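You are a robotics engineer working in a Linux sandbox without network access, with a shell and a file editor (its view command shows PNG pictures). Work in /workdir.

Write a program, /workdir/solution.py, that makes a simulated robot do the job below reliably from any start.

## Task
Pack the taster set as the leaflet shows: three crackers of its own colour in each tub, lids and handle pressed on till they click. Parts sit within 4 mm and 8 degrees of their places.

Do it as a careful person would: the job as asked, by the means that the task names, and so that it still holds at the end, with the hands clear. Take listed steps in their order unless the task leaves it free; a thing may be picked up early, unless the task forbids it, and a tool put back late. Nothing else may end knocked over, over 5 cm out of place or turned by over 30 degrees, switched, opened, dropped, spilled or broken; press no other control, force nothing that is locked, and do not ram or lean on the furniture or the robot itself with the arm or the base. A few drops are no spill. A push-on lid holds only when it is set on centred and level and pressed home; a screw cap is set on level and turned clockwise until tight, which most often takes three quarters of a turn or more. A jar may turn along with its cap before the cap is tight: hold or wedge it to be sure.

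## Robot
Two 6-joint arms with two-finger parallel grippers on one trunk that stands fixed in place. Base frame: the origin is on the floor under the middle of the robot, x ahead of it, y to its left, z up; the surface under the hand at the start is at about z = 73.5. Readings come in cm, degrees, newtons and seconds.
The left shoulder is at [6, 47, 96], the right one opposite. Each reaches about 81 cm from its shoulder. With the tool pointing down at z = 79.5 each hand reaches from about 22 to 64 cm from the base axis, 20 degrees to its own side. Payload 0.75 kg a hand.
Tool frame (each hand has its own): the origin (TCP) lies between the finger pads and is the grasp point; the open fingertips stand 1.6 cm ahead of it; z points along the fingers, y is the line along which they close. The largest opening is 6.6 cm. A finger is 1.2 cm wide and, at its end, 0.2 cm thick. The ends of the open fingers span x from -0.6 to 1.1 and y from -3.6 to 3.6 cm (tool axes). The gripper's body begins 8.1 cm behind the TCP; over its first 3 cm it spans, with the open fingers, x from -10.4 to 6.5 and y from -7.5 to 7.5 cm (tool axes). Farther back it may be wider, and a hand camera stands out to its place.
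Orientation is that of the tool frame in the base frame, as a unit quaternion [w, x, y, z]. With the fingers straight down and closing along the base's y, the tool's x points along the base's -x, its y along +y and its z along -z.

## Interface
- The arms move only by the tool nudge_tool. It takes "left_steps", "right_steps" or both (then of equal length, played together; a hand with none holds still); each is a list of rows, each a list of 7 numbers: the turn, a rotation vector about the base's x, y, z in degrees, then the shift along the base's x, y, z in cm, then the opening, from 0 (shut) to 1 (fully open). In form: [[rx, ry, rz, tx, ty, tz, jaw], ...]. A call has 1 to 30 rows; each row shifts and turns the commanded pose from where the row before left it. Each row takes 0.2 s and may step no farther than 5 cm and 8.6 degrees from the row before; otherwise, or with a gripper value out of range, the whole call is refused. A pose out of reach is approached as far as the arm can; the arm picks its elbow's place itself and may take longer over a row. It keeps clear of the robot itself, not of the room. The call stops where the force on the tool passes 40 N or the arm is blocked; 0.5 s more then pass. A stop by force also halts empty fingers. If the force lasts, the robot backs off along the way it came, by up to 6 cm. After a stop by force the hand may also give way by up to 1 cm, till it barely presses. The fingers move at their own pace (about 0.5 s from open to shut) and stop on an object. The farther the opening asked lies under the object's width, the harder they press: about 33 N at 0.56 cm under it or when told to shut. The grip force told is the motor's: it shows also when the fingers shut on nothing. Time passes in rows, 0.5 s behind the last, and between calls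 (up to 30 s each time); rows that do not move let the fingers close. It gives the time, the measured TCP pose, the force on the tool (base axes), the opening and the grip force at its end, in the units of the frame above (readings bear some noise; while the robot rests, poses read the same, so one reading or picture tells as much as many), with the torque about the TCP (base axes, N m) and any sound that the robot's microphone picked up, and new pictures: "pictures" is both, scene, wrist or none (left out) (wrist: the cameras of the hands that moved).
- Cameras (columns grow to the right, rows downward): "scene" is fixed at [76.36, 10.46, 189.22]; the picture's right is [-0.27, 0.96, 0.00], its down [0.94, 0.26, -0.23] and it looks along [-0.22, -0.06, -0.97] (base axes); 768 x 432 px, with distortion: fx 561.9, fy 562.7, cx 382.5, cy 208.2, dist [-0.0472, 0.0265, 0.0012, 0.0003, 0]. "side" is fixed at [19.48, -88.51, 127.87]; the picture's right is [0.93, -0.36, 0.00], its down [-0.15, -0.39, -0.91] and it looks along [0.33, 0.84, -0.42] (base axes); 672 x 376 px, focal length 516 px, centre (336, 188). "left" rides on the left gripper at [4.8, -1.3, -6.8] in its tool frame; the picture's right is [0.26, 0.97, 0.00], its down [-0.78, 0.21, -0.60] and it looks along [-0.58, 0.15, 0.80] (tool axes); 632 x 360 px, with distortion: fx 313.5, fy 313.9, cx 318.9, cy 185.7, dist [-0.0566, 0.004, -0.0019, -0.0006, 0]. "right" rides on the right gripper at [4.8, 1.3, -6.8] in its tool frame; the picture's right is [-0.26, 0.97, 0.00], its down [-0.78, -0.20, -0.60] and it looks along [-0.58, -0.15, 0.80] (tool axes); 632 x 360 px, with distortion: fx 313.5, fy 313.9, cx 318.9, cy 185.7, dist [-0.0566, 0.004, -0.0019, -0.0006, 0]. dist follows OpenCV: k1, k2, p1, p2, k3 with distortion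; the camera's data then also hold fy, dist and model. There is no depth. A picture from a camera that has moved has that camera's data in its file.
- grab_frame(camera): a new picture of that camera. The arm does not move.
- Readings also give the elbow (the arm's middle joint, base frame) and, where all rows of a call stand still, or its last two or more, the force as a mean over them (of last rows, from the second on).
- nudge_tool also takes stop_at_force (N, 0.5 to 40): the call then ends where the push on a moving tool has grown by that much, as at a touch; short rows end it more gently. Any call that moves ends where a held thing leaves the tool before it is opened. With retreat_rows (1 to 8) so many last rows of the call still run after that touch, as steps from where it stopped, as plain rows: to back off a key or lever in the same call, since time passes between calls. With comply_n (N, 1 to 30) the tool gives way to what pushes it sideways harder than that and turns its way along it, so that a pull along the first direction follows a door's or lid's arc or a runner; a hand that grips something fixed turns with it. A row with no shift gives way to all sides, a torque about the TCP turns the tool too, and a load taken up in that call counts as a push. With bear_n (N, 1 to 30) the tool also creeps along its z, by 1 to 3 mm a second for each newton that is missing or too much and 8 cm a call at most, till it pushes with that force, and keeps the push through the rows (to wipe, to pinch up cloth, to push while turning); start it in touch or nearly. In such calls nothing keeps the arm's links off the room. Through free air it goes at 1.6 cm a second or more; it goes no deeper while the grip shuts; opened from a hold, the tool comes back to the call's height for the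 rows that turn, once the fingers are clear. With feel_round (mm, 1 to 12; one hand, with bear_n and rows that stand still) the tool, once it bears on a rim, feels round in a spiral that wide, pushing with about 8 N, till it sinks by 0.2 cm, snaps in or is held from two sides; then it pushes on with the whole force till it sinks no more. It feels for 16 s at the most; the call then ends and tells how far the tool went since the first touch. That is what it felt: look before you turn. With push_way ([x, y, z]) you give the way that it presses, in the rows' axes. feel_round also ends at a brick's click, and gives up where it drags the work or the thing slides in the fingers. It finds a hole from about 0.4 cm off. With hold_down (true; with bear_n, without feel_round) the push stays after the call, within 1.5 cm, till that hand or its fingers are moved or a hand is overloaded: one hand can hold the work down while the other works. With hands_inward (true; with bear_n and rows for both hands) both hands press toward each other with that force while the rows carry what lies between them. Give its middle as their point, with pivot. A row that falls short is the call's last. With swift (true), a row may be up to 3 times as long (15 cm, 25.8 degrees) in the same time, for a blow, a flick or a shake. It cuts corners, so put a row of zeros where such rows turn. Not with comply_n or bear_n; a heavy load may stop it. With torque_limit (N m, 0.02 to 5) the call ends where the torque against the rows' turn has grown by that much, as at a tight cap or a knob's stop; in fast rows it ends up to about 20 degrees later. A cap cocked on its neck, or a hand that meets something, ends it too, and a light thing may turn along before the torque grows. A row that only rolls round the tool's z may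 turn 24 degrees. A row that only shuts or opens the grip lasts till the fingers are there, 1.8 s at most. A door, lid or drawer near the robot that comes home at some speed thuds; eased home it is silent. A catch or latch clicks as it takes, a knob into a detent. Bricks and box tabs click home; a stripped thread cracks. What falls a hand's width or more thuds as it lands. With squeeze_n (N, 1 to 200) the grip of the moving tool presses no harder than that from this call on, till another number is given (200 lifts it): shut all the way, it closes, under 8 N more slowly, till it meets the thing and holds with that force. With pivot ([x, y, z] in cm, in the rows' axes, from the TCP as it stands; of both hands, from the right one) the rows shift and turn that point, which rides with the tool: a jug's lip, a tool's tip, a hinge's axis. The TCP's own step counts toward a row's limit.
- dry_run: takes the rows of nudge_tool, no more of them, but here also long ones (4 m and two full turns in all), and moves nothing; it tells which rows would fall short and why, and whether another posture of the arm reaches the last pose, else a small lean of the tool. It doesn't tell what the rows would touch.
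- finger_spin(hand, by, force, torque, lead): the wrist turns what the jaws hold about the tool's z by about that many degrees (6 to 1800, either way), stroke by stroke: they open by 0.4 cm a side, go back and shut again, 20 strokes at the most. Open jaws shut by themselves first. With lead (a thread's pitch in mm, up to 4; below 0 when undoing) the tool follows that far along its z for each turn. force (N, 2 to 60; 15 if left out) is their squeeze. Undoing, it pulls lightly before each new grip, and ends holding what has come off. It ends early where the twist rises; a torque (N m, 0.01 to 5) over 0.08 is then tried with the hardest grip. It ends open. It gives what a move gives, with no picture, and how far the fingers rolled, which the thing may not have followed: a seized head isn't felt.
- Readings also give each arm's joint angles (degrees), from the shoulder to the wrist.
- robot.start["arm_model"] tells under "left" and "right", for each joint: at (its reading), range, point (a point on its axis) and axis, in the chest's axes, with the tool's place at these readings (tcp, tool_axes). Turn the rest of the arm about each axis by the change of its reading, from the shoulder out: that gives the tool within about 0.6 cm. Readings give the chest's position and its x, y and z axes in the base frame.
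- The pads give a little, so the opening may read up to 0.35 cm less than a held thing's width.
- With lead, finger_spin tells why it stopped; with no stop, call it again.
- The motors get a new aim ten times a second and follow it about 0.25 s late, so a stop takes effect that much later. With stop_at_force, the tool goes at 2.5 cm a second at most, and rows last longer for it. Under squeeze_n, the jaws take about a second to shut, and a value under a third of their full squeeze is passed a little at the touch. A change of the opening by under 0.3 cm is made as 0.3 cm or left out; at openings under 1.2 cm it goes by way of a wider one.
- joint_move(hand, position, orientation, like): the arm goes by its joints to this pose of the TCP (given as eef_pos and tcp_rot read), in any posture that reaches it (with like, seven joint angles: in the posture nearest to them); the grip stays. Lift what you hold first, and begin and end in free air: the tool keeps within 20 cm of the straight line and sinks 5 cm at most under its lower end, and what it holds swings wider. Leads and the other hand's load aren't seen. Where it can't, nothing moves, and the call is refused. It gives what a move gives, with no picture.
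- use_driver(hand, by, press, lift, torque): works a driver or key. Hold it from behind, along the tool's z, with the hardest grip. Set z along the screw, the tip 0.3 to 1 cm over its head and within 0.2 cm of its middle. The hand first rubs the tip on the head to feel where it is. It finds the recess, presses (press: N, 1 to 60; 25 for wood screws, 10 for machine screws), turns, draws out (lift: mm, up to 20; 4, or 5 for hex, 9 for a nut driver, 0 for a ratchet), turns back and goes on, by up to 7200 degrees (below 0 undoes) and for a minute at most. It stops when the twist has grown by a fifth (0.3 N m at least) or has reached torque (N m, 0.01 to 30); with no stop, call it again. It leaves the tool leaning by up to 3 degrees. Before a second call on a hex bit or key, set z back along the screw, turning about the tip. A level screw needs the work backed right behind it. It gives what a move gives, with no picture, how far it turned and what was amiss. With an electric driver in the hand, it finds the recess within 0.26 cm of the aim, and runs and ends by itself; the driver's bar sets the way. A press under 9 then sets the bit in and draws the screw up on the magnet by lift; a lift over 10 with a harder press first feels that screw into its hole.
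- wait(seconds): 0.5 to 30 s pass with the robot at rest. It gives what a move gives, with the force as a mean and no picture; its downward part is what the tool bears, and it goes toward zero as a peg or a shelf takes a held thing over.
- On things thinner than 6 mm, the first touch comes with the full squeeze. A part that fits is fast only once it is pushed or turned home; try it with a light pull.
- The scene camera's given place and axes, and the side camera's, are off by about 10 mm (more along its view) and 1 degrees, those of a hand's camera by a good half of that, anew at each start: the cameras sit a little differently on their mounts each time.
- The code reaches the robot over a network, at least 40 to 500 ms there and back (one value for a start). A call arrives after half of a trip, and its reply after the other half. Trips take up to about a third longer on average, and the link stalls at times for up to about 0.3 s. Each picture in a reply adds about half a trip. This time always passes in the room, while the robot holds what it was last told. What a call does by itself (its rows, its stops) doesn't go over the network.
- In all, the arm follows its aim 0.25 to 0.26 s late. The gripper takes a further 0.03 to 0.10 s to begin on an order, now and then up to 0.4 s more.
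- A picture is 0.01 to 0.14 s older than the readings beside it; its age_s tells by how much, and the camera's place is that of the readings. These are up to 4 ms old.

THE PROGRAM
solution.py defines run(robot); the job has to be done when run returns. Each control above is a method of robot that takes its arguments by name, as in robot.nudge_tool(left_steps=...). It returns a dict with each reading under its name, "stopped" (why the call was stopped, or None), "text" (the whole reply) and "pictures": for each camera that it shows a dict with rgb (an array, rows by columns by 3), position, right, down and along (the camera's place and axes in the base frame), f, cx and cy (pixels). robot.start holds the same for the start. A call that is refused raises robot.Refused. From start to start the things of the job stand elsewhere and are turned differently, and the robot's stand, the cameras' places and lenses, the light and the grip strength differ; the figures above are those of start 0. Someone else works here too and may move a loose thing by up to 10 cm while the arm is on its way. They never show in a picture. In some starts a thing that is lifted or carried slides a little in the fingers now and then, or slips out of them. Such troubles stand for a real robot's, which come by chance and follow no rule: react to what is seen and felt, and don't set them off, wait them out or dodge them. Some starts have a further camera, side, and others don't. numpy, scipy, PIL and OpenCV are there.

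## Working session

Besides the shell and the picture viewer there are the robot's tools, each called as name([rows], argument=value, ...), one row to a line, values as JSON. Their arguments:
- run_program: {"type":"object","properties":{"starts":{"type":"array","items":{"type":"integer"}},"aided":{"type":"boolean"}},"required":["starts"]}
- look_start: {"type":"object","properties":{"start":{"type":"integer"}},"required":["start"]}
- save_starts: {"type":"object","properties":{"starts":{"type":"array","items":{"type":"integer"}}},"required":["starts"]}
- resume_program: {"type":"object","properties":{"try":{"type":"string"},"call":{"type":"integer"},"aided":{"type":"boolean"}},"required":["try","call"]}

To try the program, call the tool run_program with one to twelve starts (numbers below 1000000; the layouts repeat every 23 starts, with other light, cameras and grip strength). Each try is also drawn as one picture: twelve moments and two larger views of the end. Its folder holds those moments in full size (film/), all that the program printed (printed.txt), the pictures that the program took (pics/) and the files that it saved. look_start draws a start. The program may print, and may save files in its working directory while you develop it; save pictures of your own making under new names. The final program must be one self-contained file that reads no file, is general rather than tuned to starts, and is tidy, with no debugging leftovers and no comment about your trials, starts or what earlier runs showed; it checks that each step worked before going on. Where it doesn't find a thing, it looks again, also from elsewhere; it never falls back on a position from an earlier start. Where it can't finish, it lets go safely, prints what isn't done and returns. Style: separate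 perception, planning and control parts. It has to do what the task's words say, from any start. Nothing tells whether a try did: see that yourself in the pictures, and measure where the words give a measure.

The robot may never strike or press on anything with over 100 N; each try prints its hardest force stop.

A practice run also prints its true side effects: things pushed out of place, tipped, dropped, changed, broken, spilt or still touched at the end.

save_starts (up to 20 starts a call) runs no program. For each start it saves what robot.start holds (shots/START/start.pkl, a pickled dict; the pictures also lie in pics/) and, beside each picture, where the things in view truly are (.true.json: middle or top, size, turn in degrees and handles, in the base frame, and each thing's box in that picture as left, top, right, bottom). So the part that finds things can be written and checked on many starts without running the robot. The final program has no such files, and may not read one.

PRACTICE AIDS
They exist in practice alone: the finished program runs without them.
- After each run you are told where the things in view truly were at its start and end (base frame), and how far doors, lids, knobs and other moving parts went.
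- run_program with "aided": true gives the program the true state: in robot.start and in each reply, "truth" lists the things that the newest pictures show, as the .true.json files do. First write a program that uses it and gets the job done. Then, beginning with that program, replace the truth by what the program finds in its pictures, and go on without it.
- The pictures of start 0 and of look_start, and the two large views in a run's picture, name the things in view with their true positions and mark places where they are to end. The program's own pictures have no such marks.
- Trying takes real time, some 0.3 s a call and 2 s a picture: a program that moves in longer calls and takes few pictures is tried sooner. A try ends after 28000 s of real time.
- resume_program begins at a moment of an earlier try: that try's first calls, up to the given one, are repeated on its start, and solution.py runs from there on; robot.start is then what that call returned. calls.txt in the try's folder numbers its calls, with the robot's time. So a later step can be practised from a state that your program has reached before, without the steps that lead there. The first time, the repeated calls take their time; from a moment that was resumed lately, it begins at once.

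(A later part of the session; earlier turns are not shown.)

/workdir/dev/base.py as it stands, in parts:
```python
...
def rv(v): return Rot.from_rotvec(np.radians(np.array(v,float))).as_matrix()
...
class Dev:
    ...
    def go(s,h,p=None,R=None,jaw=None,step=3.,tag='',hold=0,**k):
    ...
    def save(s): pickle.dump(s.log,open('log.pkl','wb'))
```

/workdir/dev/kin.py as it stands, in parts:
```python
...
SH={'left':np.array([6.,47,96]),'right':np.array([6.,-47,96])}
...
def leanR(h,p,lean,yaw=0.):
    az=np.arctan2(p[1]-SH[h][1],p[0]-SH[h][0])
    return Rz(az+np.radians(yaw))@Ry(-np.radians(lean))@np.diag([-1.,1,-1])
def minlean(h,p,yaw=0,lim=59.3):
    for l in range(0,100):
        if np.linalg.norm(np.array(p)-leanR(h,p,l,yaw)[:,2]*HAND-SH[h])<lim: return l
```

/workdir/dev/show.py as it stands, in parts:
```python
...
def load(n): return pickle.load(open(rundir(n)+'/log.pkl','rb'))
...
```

View /workdir/v/a.png

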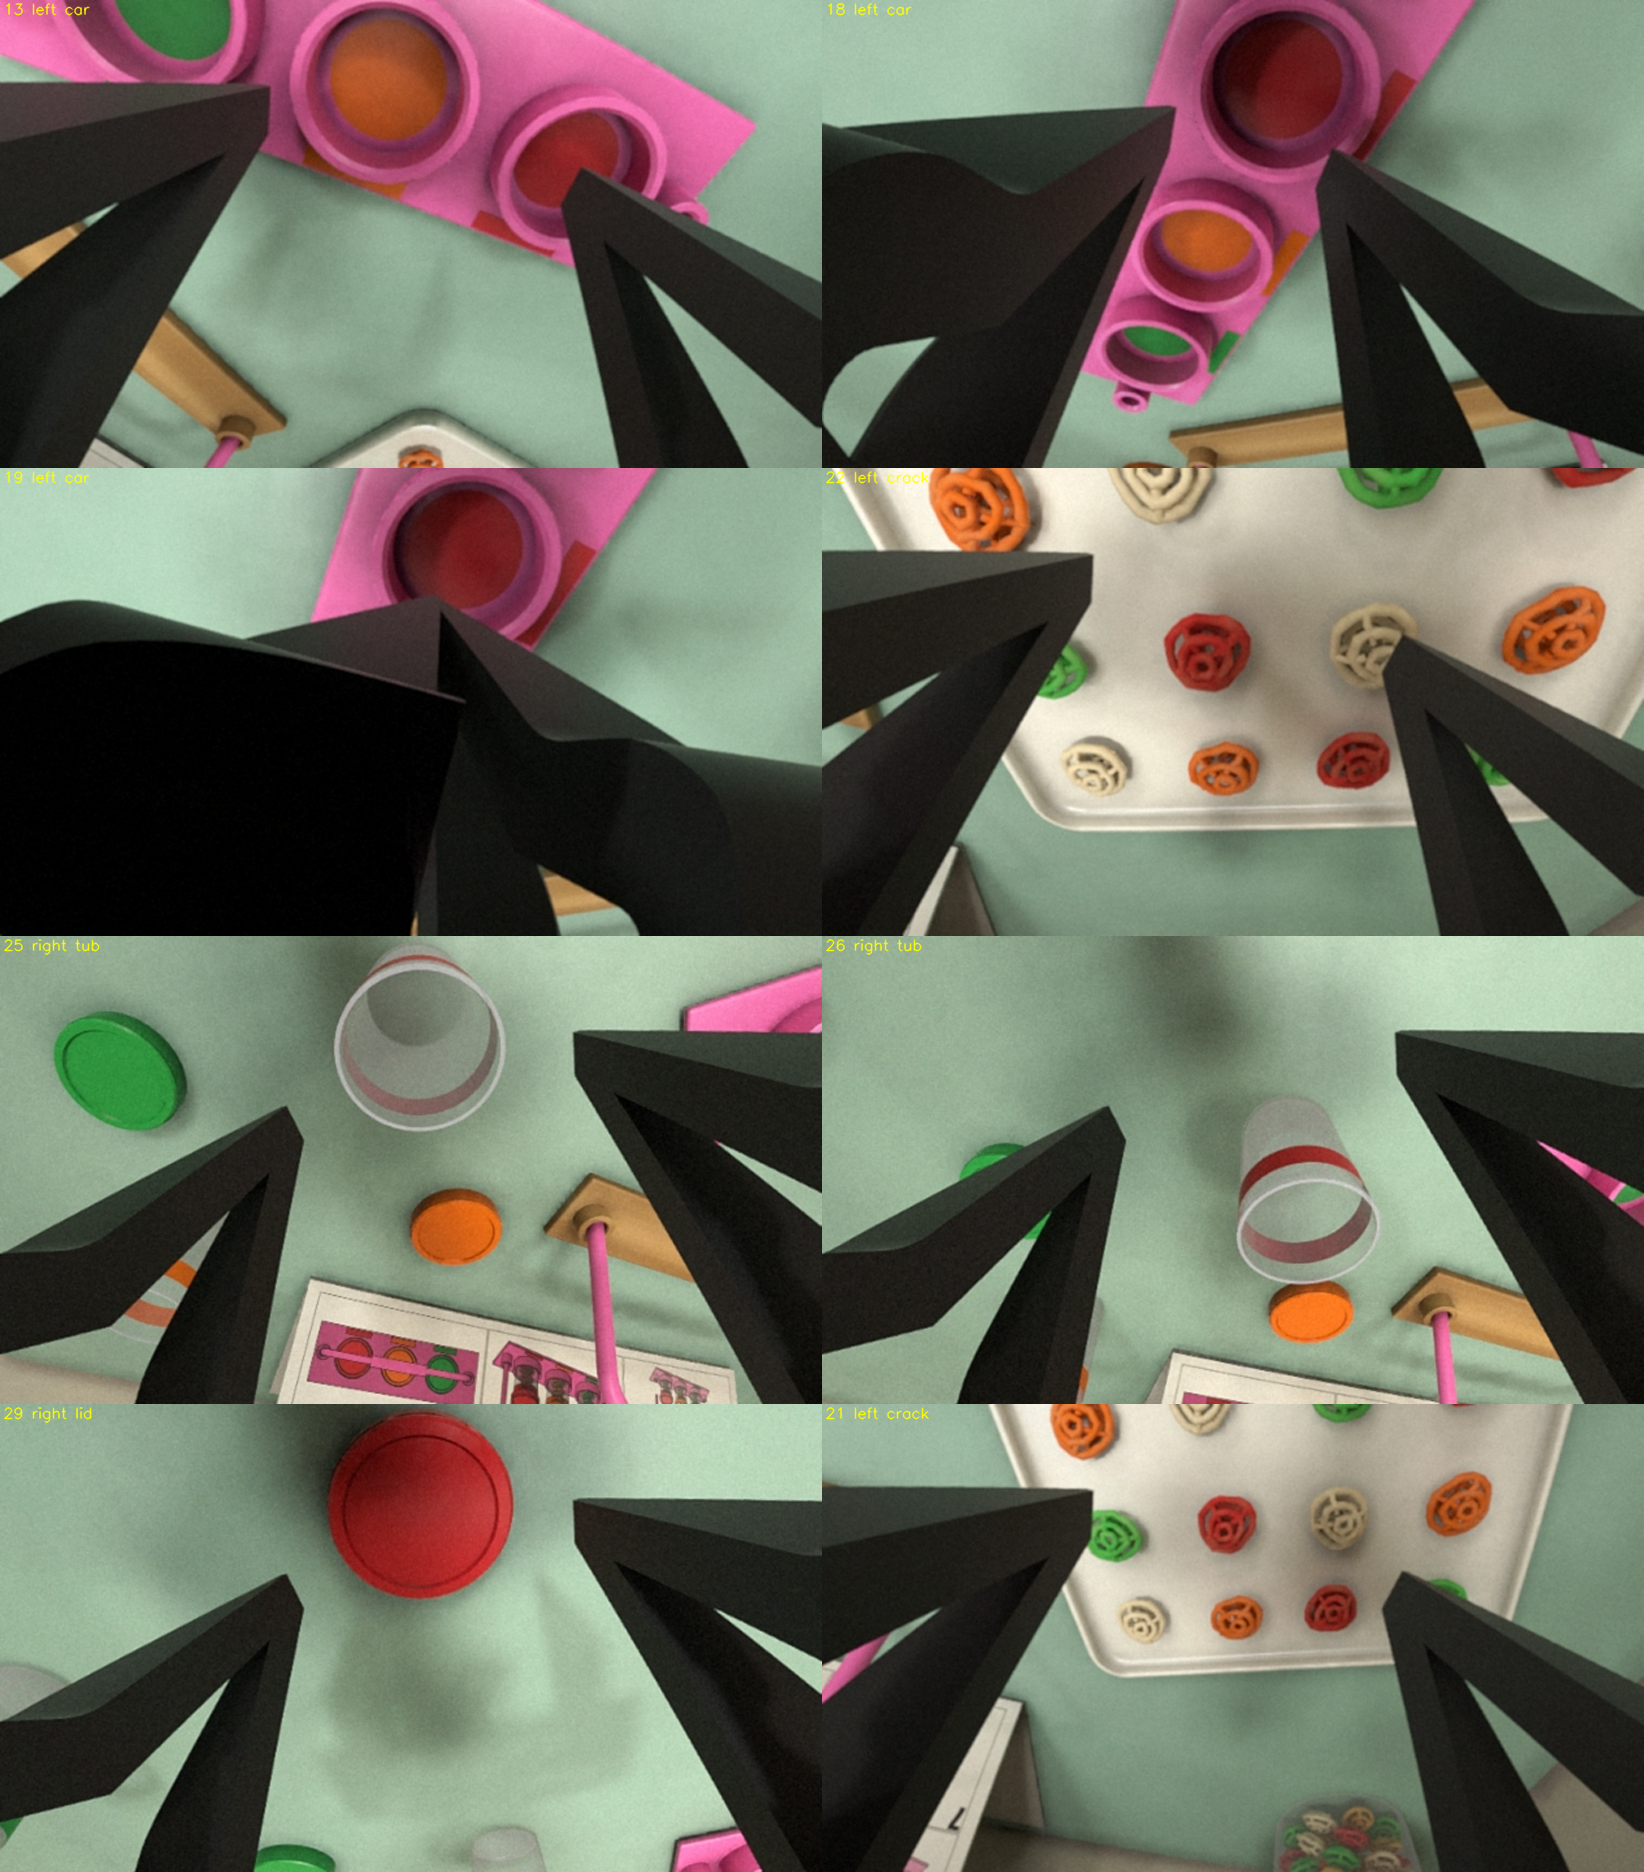

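View /workdir/v/b.png

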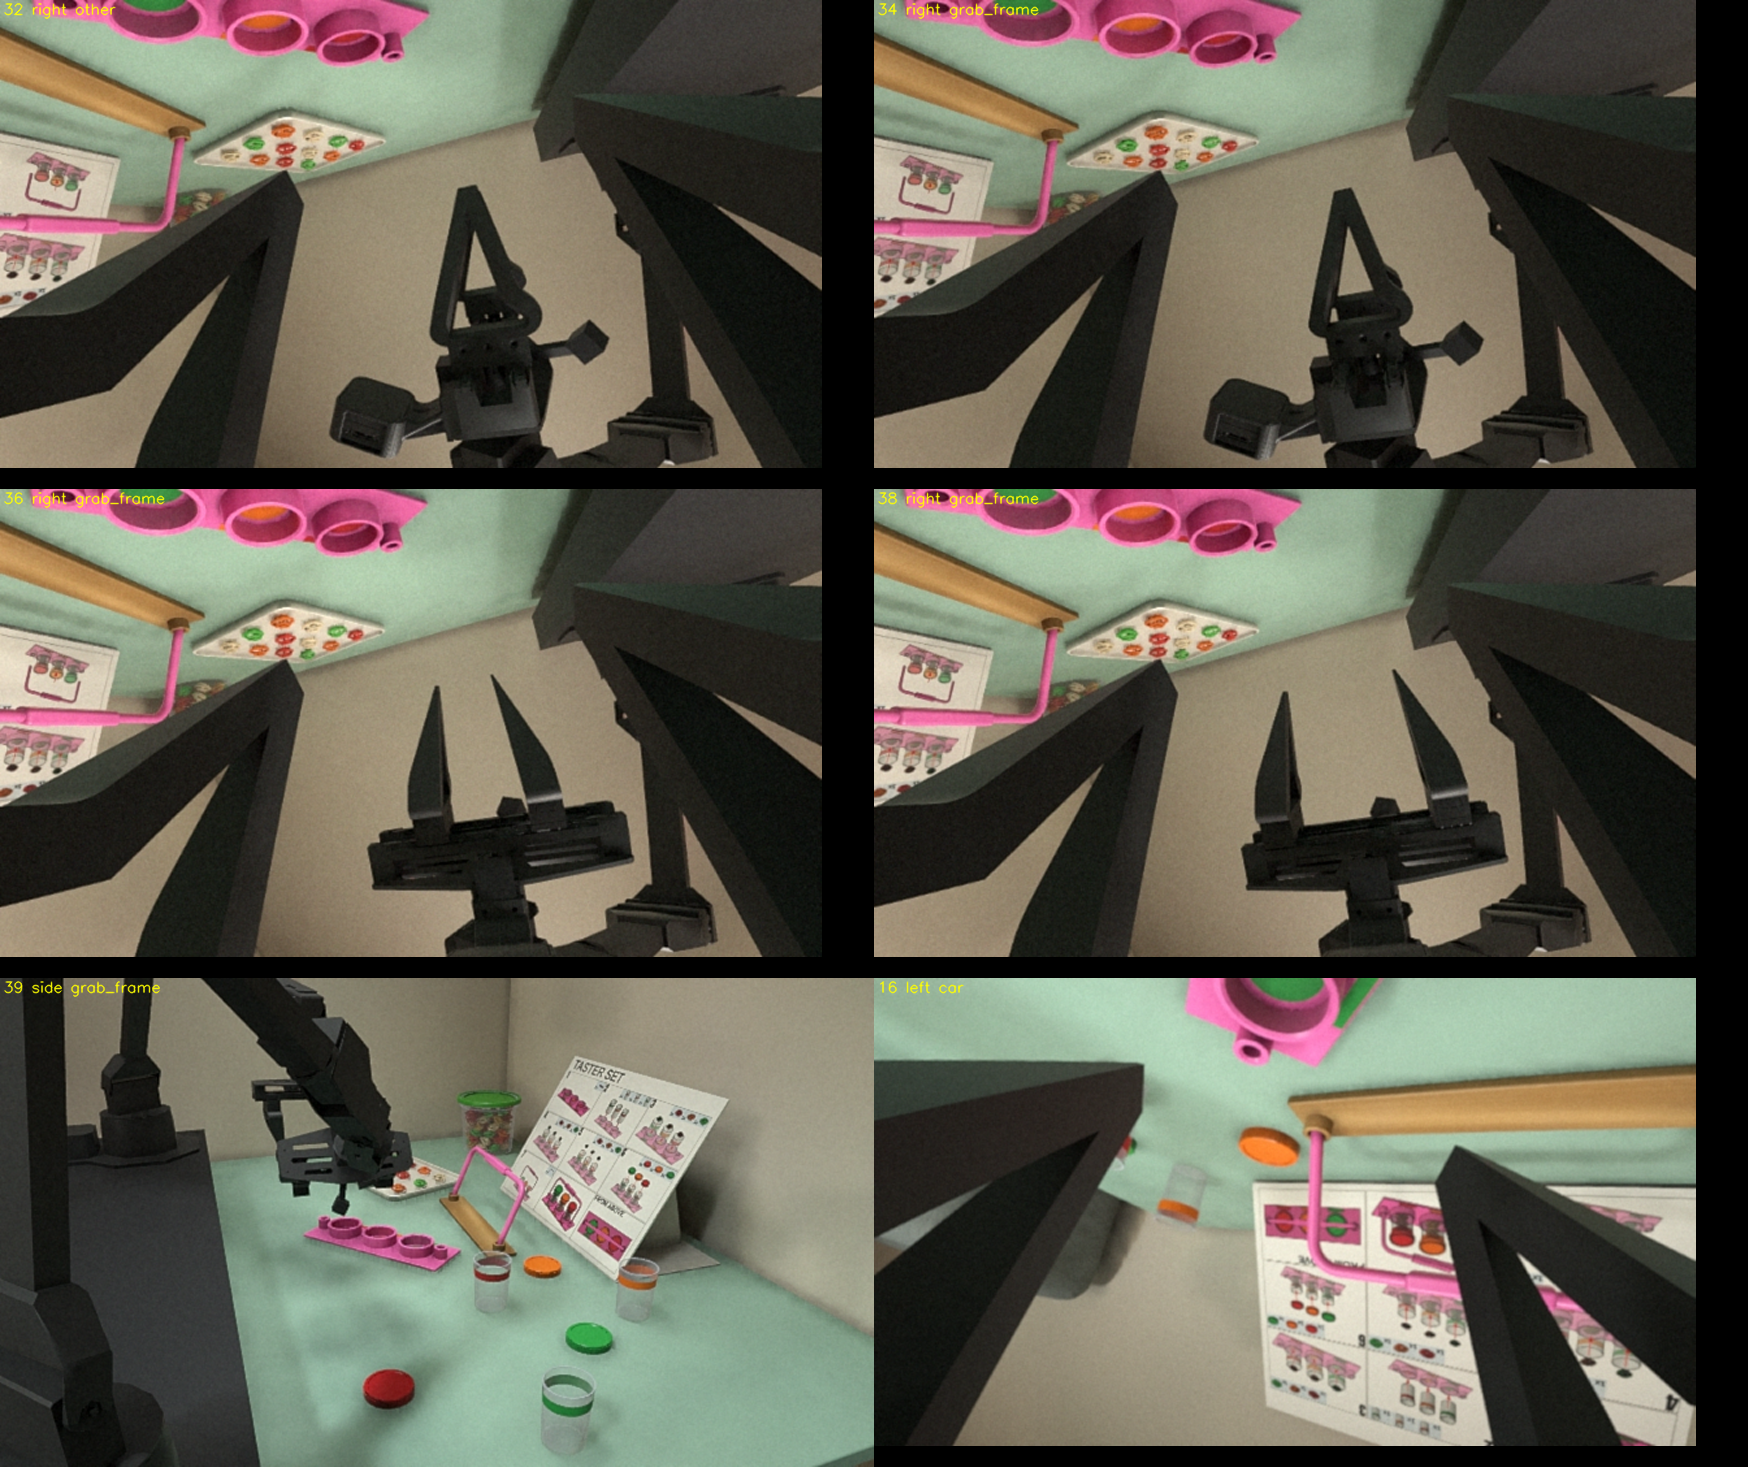

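```bash
cd /workdir; cat > dev/e3.py <<'EOF'
def run(robot):
    d=Dev(robot)
    rng=np.random.default_rng(1)
    car=[t for t in robot.start['truth'] if 'carrier' in t['name']][0]
    c=np.array(car['centre'])
    def g(h,p,lean=0,yaw=0,**k):
        l=minlean(h,p,yaw,58.5); assert l is not None
        l=max(l,lean); k.setdefault('pictures','wrist')
        return d.go(h,p,leanR(h,p,l,yaw),**k)
    g('left',[30,35,100],pictures='none')
    for h in ('right','left'):
        for i in range(22):
            for t in range(100):
                lean=rng.uniform(0,40); yaw=rng.uniform(-60,60); dist=rng.uniform(8,24)
                tgt=c+[rng.uniform(-4,4),rng.uniform(-2,2),0]
                R=leanR(h,tgt,lean,yaw)
                p=tgt-R@np.array([-.5,0,.86])*(dist+8)-R@[4.8,0,-6.8]
                if p[2]>84 and p[0]<52 and np.linalg.norm(p-R[:,2]*HAND-SH[h])<59: break
            d.go(h,p,R,pictures='wrist',tag='cal')
        g(h,[30,35 if h=='left' else -35,100],pictures='scene')
    # move the carrier by its middle ring
    h='left'; p=c+[0,0,8]; l=minlean(h,p,0,58.5)
    R=leanR(h,p,l)
    d.go(h,p,R,pictures='wrist',tag='over')
    d.go(h,c+[0,0,1.2],R,step=1,pictures='wrist',tag='down',stop_at_force=10)
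    d.go(h,jaw=0,hold=2,pictures='wrist',tag='grip',squeeze_n=20)
    d.go(h,c+[0,0,4],R,step=1,pictures='wrist',tag='up')
    R2=rv([0,0,40])@R
    d.go(h,[32,8,c[2]+4],R2,step=1,pictures='wrist',tag='carry')
    d.go(h,[32,8,c[2]+1.2],R2,step=.5,pictures='wrist',tag='down')
    d.go(h,jaw=1,hold=2)
    d.go(h,[32,8,c[2]+10],R2,step=1,pictures='both',tag='up')
    g(h,[30,35,100],pictures='scene')
    d.save()
EOF
cat dev/base.py dev/kin.py dev/e3.py > solution.py
```

```text
(no output)
```

run_program(starts=[15,19], aided=true)

```text
start 15: the program ran to its end; ended at 124 s after 56 calls; force stops 0; side effects: none; picture: runs/005_start15/film.png
truly, at the start (base frame, cm): pink tub carrier middle [45.3, 3.0, 74.7], turned 178.0 degrees; green taster tub middle [42.6, -25.7, 77.1], turned 43.0 degrees; green wheel cracker middle [44.6, 33.2, 74.7], turned -163.0 degrees; green wheel cracker middle [43.8, 20.2, 74.7], turned 109.0 degrees; green wheel cracker middle [56.7, 32.6, 74.7], turned -119.0 degrees; orange taster tub middle [50.4, -37.4, 77.1], turned -163.0 degrees; orange wheel cracker middle [39.2, 23.0, 74.7], turned -127.0 degrees; orange wheel cracker middle [52.1, 35.2, 74.7], turned 56.0 degrees; orange wheel cracker middle [51.4, 22.7, 74.7], turned 39.0 degrees; red taster tub middle [54.5, -26.7, 77.1], turned 42.0 degrees; red wheel cracker middle [47.0, 37.7, 74.7], turned 53.0 degrees; red wheel cracker middle [46.7, 25.6, 74.7], turned -45.0 degrees; red wheel cracker middle [53.8, 27.5, 74.7], turned 142.0 degrees; green taster lid middle [69.8, -39.4, 74.1], turned 50.0 degrees; orange taster lid middle [68.8, -17.4, 74.1], turned 1.0 degrees; red taster lid middle [45.6, -9.9, 74.1], turned -35.0 degrees
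truly, at the end (base frame, cm): pink tub carrier middle [32.0, 8.1, 75.3], turned -142.0 degrees; green taster tub middle [42.6, -25.7, 77.1], turned 43.0 degrees; green wheel cracker middle [44.6, 33.2, 74.7], turned -163.0 degrees; green wheel cracker middle [43.8, 20.3, 74.7], turned 109.0 degrees; green wheel cracker middle [56.7, 32.6, 74.7], turned -119.0 degrees; orange taster tub middle [50.4, -37.4, 77.1], turned -163.0 degrees; orange wheel cracker middle [39.2, 23.1, 74.7], turned -127.0 degrees; orange wheel cracker middle [52.1, 35.2, 74.7], turned 56.0 degrees; orange wheel cracker middle [51.4, 22.8, 74.7], turned 39.0 degrees; red taster tub middle [54.5, -26.7, 77.1], turned 42.0 degrees; red wheel cracker middle [47.0, 37.7, 74.7], turned 53.0 degrees; red wheel cracker middle [46.6, 25.6, 74.7], turned -45.0 degrees; red wheel cracker middle [53.8, 27.5, 74.7], turned 142.0 degrees; green taster lid middle [69.8, -39.4, 74.1], turned 50.0 degrees; orange taster lid middle [68.8, -17.4, 74.1], turned 1.0 degrees; red taster lid middle [45.6, -9.9, 74.1], turned -35.0 degrees
0.97 -0.02] F [7.8, -9.9, -3.2] w 6.61 0.2 t 77.2  
37 cal left cmd [42.55 16.37 93.35] err [-0.36  0.09 -0.1 ] rot [-0.41  1.63  0.37] F [-9.4, 6.4, -1.8] w 6.61 0.0 t 79.4  
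38 cal left cmd [33.72 10.58 90.6 ] err [-0.1   0.15 -0.89] rot [ 0.36  1.55 -0.05] F [8.2, -10.6, -2.1] w 6.61 0.0 t 81.6  
39 cal left cmd [35.47 13.67 85.47] err [-0.37  0.17 -0.61] rot [ 0.28  1.28 -0.21] F [6.7, -8.2, -4.2] w 6.61 0.0 t 83.0  
40 cal left cmd [33.84  1.82 87.07] err [-0.15  0.29 -0.21] rot [ 0.09 -0.36 -0.22] F [-6.2, 11.1, 1.5] w 6.61 0.0 t 85.2  
41 cal left cmd [39.69 12.75 86.63] err [-0.09  0.12 -0.9 ] rot [ 0.37  1.52 -0.05] F [8.7, -7.0, -4.0] w 6.61 0.0 t 87.8  
42 cal left cmd [50.71 22.75 84.64] err [-0.3   0.17 -0.17] rot [-0.21  1.56  0.13] F [-10.6, 2.2, 1.7] w 6.61 0.1 t 89.6  
43 cal left cmd [47.28 20.73 90.84] err [-0.13 -0.03 -1.33] rot [-0.36  2.65  0.09] F [3.1, -1.1, -6.5] w 6.61 0.0 t 90.8  
44 cal left cmd [35.36  0.09 89.88] err [-0.08  0.14  0.05] rot [-0.   -0.44 -0.34] F [-7.4, 12.9, -0.6] w 6.61 0.0 t 94.4  
45 cal left cmd [37.82 12.86 86.61] err [-0.24  0.17 -0.69] rot [ 0.44  1.67 -0.16] F [8.1, -8.9, -2.5] w 6.61 0.0 t 97.2  
46 cal left cmd [40.52  7.44 84.22] err [-0.11  0.34 -0.03] rot [-0.35  0.25 -0.04] F [-6.7, 9.1, 1.3] w 6.61 0.0 t 99.2  
47  left cmd [ 30.  35. 100.] err [ 0.24 -0.18  0.23] rot [-0.62  0.38 -0.03] F [6.8, -4.1, -0.2] w 6.61 0.1 t 102.2  
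48 over left cmd [45.3  3.  82.7] err [-0.11  0.3  -0.28] rot [-0.48  0.71  0.15] F [-11.9, 13.7, -0.1] w 6.61 0.0 t 105.6  
49 down left cmd [45.3  3.  75.9] err [0.02 0.1  0.26] rot [-0.83  0.48 -0.1 ] F [0.7, -0.9, 5.4] w 6.61 0.0 t 108.9  
50 grip left cmd [45.3  3.  75.9] err [-0.07  0.04  0.27] rot [-0.78  0.58 -0.1 ] F [-13.2, 14.2, 7.7] w 5.78 18.5 t 110.5  
51 up left cmd [45.3  3.  78.7] err [-0.55  0.67 -2.47] rot [1.11 2.   0.05] F [11.0, -11.7, -9.2] w 5.78 18.8 t 111.7  
52 carry left cmd [32.   8.  78.7] err [-0.33  0.53 -1.21] rot [ 1.2   0.85 -0.  ] F [7.8, -11.2, -7.8] w 5.78 18.7 t 115.3  
53 down left cmd [32.   8.  75.9] err [0.06 0.06 0.63] rot [-0.26 -0.43 -0.38] F [-0.2, 1.7, 12.2] w 5.74 18.0 t 117.1  
54  left cmd [32.   8.  75.9] err [0.09 0.02 0.59] rot [-0.51 -0.53 -0.04] F [-0.8, 1.4, 9.9] w 6.57 0.0 t 118.5  
55 up left cmd [32.   8.  84.7] err [-0.27  0.5  -1.34] rot [1.39 0.49 0.23] F [0.6, -1.1, -7.6] w 6.61 0.1 t 120.9  
56  left cmd [ 30.  35. 100.] err [-0.03 -0.37  0.09] rot [-0.42  0.22  0.22] F [7.0, -4.6, 1.5] w 6.61 0.0 t 123.7

start 19: the program ran to its end; ended at 125 s after 56 calls; force stops 0; side effects: none; picture: runs/005_start19/film.png
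truly, at the start (base frame, cm): pink tub carrier middle [45.0, 3.9, 74.7], turned 174.0 degrees; green taster tub middle [73.1, -26.0, 77.1], turned 51.0 degrees; green wheel cracker middle [43.5, 30.1, 74.7], turned -129.0 degrees; green wheel cracker middle [50.1, 18.9, 74.7], turned 143.0 degrees; green wheel cracker middle [53.9, 36.4, 74.7], turned -85.0 degrees; orange taster tub middle [49.0, -6.8, 77.1], turned 27.0 degrees; orange wheel cracker middle [44.7, 18.7, 74.7], turned -93.0 degrees; orange wheel cracker middle [48.6, 36.0, 74.7], turned 90.0 degrees; orange wheel cracker middle [55.0, 25.2, 74.7], turned 73.0 degrees; red taster tub middle [41.2, -19.0, 77.1], turned 3.0 degrees; red wheel cracker middle [43.0, 35.1, 74.7], turned 87.0 degrees; red wheel cracker middle [49.5, 24.9, 74.7], turned -11.0 degrees; red wheel cracker middle [54.4, 30.5, 74.7], turned 176.0 degrees; green taster lid middle [41.9, -33.0, 74.1], turned -125.0 degrees; orange taster lid middle [49.6, -16.3, 74.1], turned 154.0 degrees; red taster lid middle [54.4, -30.8, 74.1], turned 67.0 degrees
truly, at the end (base frame, cm): pink tub carrier middle [32.1, 8.0, 75.4], turned -148.0 degrees; green taster tub middle [73.1, -26.0, 77.1], turned 51.0 degrees; green wheel cracker middle [43.5, 30.1, 74.7], turned -129.0 degrees; green wheel cracker middle [50.1, 18.9, 74.7], turned 143.0 degrees; green wheel cracker middle [53.9, 36.4, 74.7], turned -85.0 degrees; orange taster tub middle [49.0, -6.8, 77.1], turned 27.0 degrees; orange wheel cracker middle [44.7, 18.7, 74.7], turned -93.0 degrees; orange wheel cracker middle [48.6, 36.0, 74.7], turned 89.0 degrees; orange wheel cracker middle [55.0, 25.3, 74.7], turned 73.0 degrees; red taster tub middle [41.2, -19.0, 77.1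], turned 3.0 degrees; red wheel cracker middle [43.0, 35.2, 74.7], turned 87.0 degrees; red wheel cracker middle [49.5, 25.0, 74.7], turned -11.0 degrees; red wheel cracker middle [54.3, 30.5, 74.7], turned 176.0 degrees; green taster lid middle [41.9, -33.0, 74.1], turned -125.0 degrees; orange taster lid middle [49.6, -16.3, 74.1], turned 154.0 degrees; red taster lid middle [54.4, -30.8, 74.1], turned 67.0 degrees
9  1.45  0.13] F [-8.5, 6.2, -0.6] w 6.59 0.1 t 78.2  
37 cal left cmd [33.37 11.42 90.6 ] err [-0.36  0.27 -0.62] rot [ 0.4   1.04 -0.3 ] F [7.7, -9.7, -1.0] w 6.59 0.1 t 80.4  
38 cal left cmd [35.1  14.52 85.47] err [-0.32  0.35 -0.42] rot [ 0.55  1.17 -0.27] F [7.5, -7.2, -4.6] w 6.59 0.0 t 81.7  
39 cal left cmd [33.54  2.66 87.07] err [-0.39  0.59  0.06] rot [ 0.07 -0.25 -0.34] F [-4.9, 10.5, 0.4] w 6.59 0.1 t 83.9  
40 cal left cmd [39.32 13.62 86.63] err [-0.24  0.34 -0.67] rot [ 0.38  1.4  -0.12] F [7.7, -7.1, -4.9] w 6.59 0.1 t 86.6  
41 cal left cmd [50.28 23.67 84.64] err [-0.39  0.5   0.07] rot [-0.04  1.46 -0.  ] F [-9.1, 2.1, 1.1] w 6.59 0.1 t 88.5  
42 cal left cmd [46.86 21.63 90.84] err [-0.56  0.21 -1.25] rot [-0.03  2.8  -0.41] F [1.7, -0.9, -6.6] w 6.59 0.1 t 89.7  
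43 cal left cmd [35.07  0.9  89.88] err [-0.36  0.43  0.01] rot [ 0.19 -0.31 -0.46] F [-5.9, 12.5, -1.5] w 6.59 0.0 t 93.3  
44 cal left cmd [37.45 13.73 86.61] err [-0.27  0.6  -0.56] rot [ 0.49  1.79 -0.35] F [8.4, -7.3, -3.7] w 6.59 0.1 t 96.2  
45 cal left cmd [40.19  8.28 84.22] err [-0.36  0.65  0.06] rot [-0.26  0.22 -0.3 ] F [-6.9, 7.4, 0.0] w 6.59 0.1 t 98.0  
46 cal left cmd [33.84  5.05 86.35] err [-0.28  0.48  0.04] rot [-0.21 -0.23 -0.39] F [-5.8, 9.9, 0.3] w 6.59 0.2 t 99.3  
47  left cmd [ 30.  35. 100.] err [0.12 0.17 0.33] rot [-0.31  0.19  0.33] F [7.7, -3.1, -0.8] w 6.59 0.1 t 102.3  
48 over left cmd [45.   3.9 82.7] err [-0.4   0.67  0.04] rot [-0.25  0.99  0.31] F [-11.8, 14.1, 0.1] w 6.59 0.1 t 105.6  
49 down left cmd [45.   3.9 75.9] err [-0.34  0.56  0.53] rot [-0.49  0.72  0.21] F [1.1, -1.0, 4.4] w 6.59 0.1 t 109.0  
50 grip left cmd [45.   3.9 75.9] err [-0.26  0.73  0.31] rot [-0.48  0.46  0.21] F [8.2, -9.7, 6.4] w 5.69 19.8 t 110.6  
51 up left cmd [45.   3.9 78.7] err [-0.83  1.3  -2.15] rot [1.39 2.14 0.21] F [3.5, -2.8, -8.4] w 5.69 19.2 t 111.9  
52 carry left cmd [32.   8.  78.7] err [-0.52  0.86 -0.93] rot [ 1.06  1.04 -0.16] F [7.2, -10.6, -7.8] w 5.69 19.7 t 115.3  
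53 down left cmd [32.   8.  75.9] err [-0.22  0.46  0.93] rot [-0.53 -0.34  0.4 ] F [-1.3, 2.0, 10.2] w 5.69 19.5 t 117.2  
54  left cmd [32.   8.  75.9] err [-0.26  0.43  0.93] rot [-0.52 -0.23  0.4 ] F [0.1, -0.5, -0.5] w 6.59 0.0 t 119.7  
55 up left cmd [32.   8.  84.7] err [-0.56  0.97 -0.99] rot [1.15 0.69 0.42] F [0.7, -2.1, -7.6] w 6.59 0.1 t 122.1  
56  left cmd [ 30.  35. 100.] err [0.18 0.03 0.47] rot [-0.28  0.3   0.33] F [6.8, -3.2, -0.1] w 6.59 0.0 t 125.0
```

View /workdir/runs/005_start15/film.png

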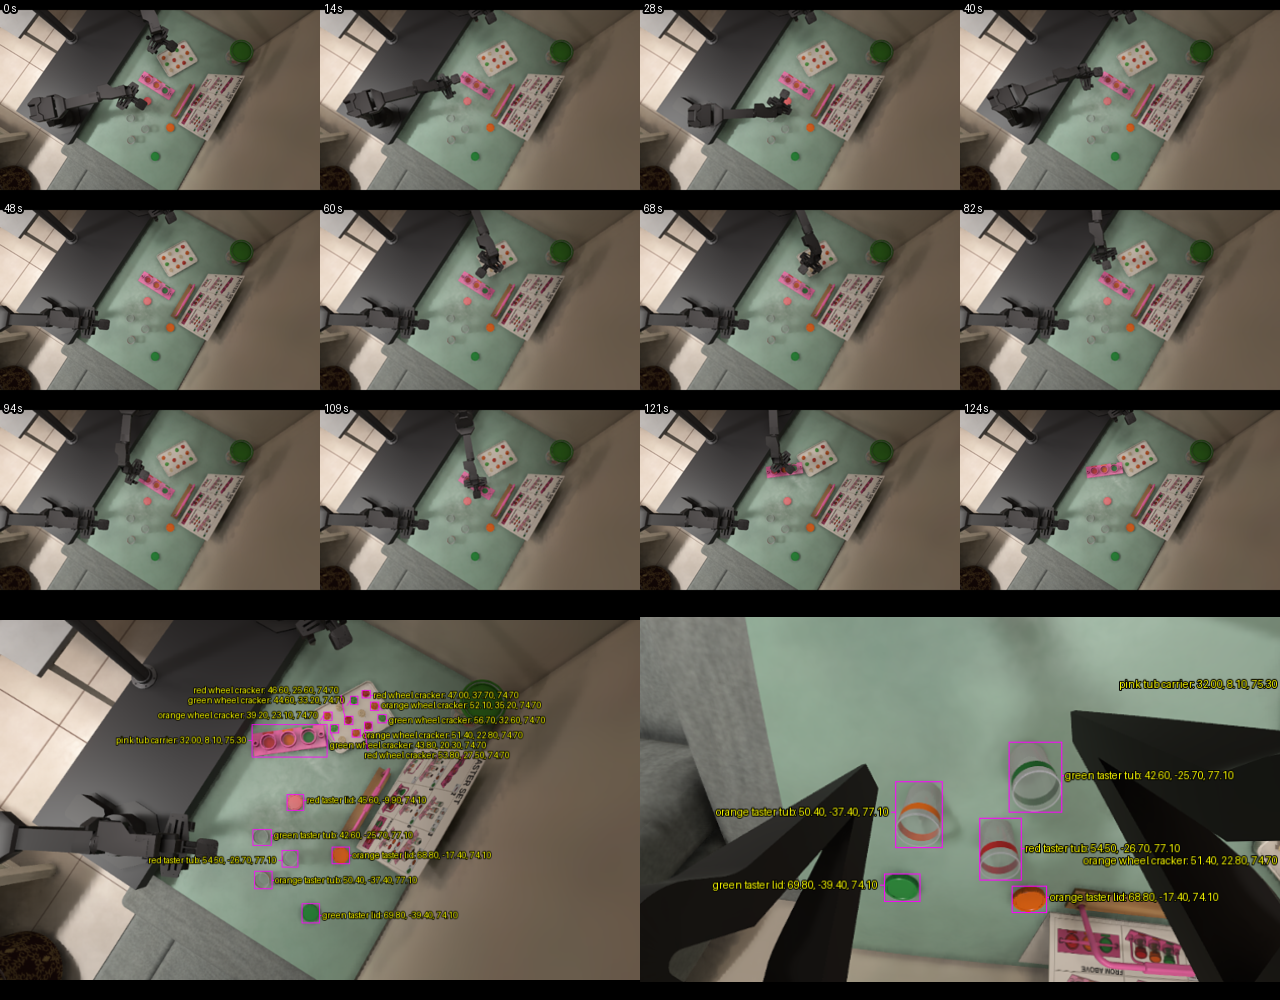

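```bash
cd /workdir; python3 - <<'EOF'
import pickle
L=pickle.load(open('runs/005_start15/log.pkl','rb'))
for i in range(48,57):
    print(i,[t for t in L[i][2].get('truth',[]) if 'carr' in t['name']])
EOF
```

```text
48 [{'name': 'pink tub carrier', 'centre': [45.3, 3.0, 74.7], 'size': [26.4, 8.4, 2.5], 'yaw': 178.0, 'tilt': 0, 'foot_top_z': [73.5, 76.0]}]
49 [{'name': 'pink tub carrier', 'centre': [45.3, 3.0, 74.7], 'size': [26.4, 8.4, 2.5], 'yaw': 178.0, 'tilt': 0, 'foot_top_z': [73.5, 76.0]}]
50 [{'name': 'pink tub carrier', 'centre': [45.2, 3.0, 74.8], 'size': [26.4, 8.4, 2.5], 'yaw': 179.0, 'tilt': 0, 'foot_top_z': [73.5, 76.0]}]
51 [{'name': 'pink tub carrier', 'centre': [44.8, 3.7, 74.8], 'size': [26.4, 8.4, 2.5], 'yaw': 179.0, 'tilt': 1, 'foot_top_z': [73.5, 76.1]}]
52 [{'name': 'pink tub carrier', 'centre': [31.8, 8.4, 76.1], 'size': [26.4, 8.4, 2.5], 'yaw': -143.0, 'tilt': 5, 'foot_top_z': [73.8, 78.5]}]
53 [{'name': 'pink tub carrier', 'centre': [32.2, 7.8, 75.3], 'size': [26.4, 8.4, 2.5], 'yaw': -143.0, 'tilt': 3, 'foot_top_z': [73.4, 77.3]}]
54 [{'name': 'pink tub carrier', 'centre': [32.2, 7.9, 75.3], 'size': [26.4, 8.4, 2.5], 'yaw': -143.0, 'tilt': 3, 'foot_top_z': [73.4, 77.3]}]
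55 [{'name': 'pink tub carrier', 'centre': [32.0, 8.1, 75.3], 'size': [26.4, 8.4, 2.5], 'yaw': -142.0, 'tilt': 3, 'foot_top_z': [73.4, 77.3]}]
56 [{'name': 'pink tub carrier', 'centre': [32.0, 8.1, 75.3], 'size': [26.4, 8.4, 2.5], 'yaw': -142.0, 'tilt': 3, 'foot_top_z': [73.4, 77.3]}]
```

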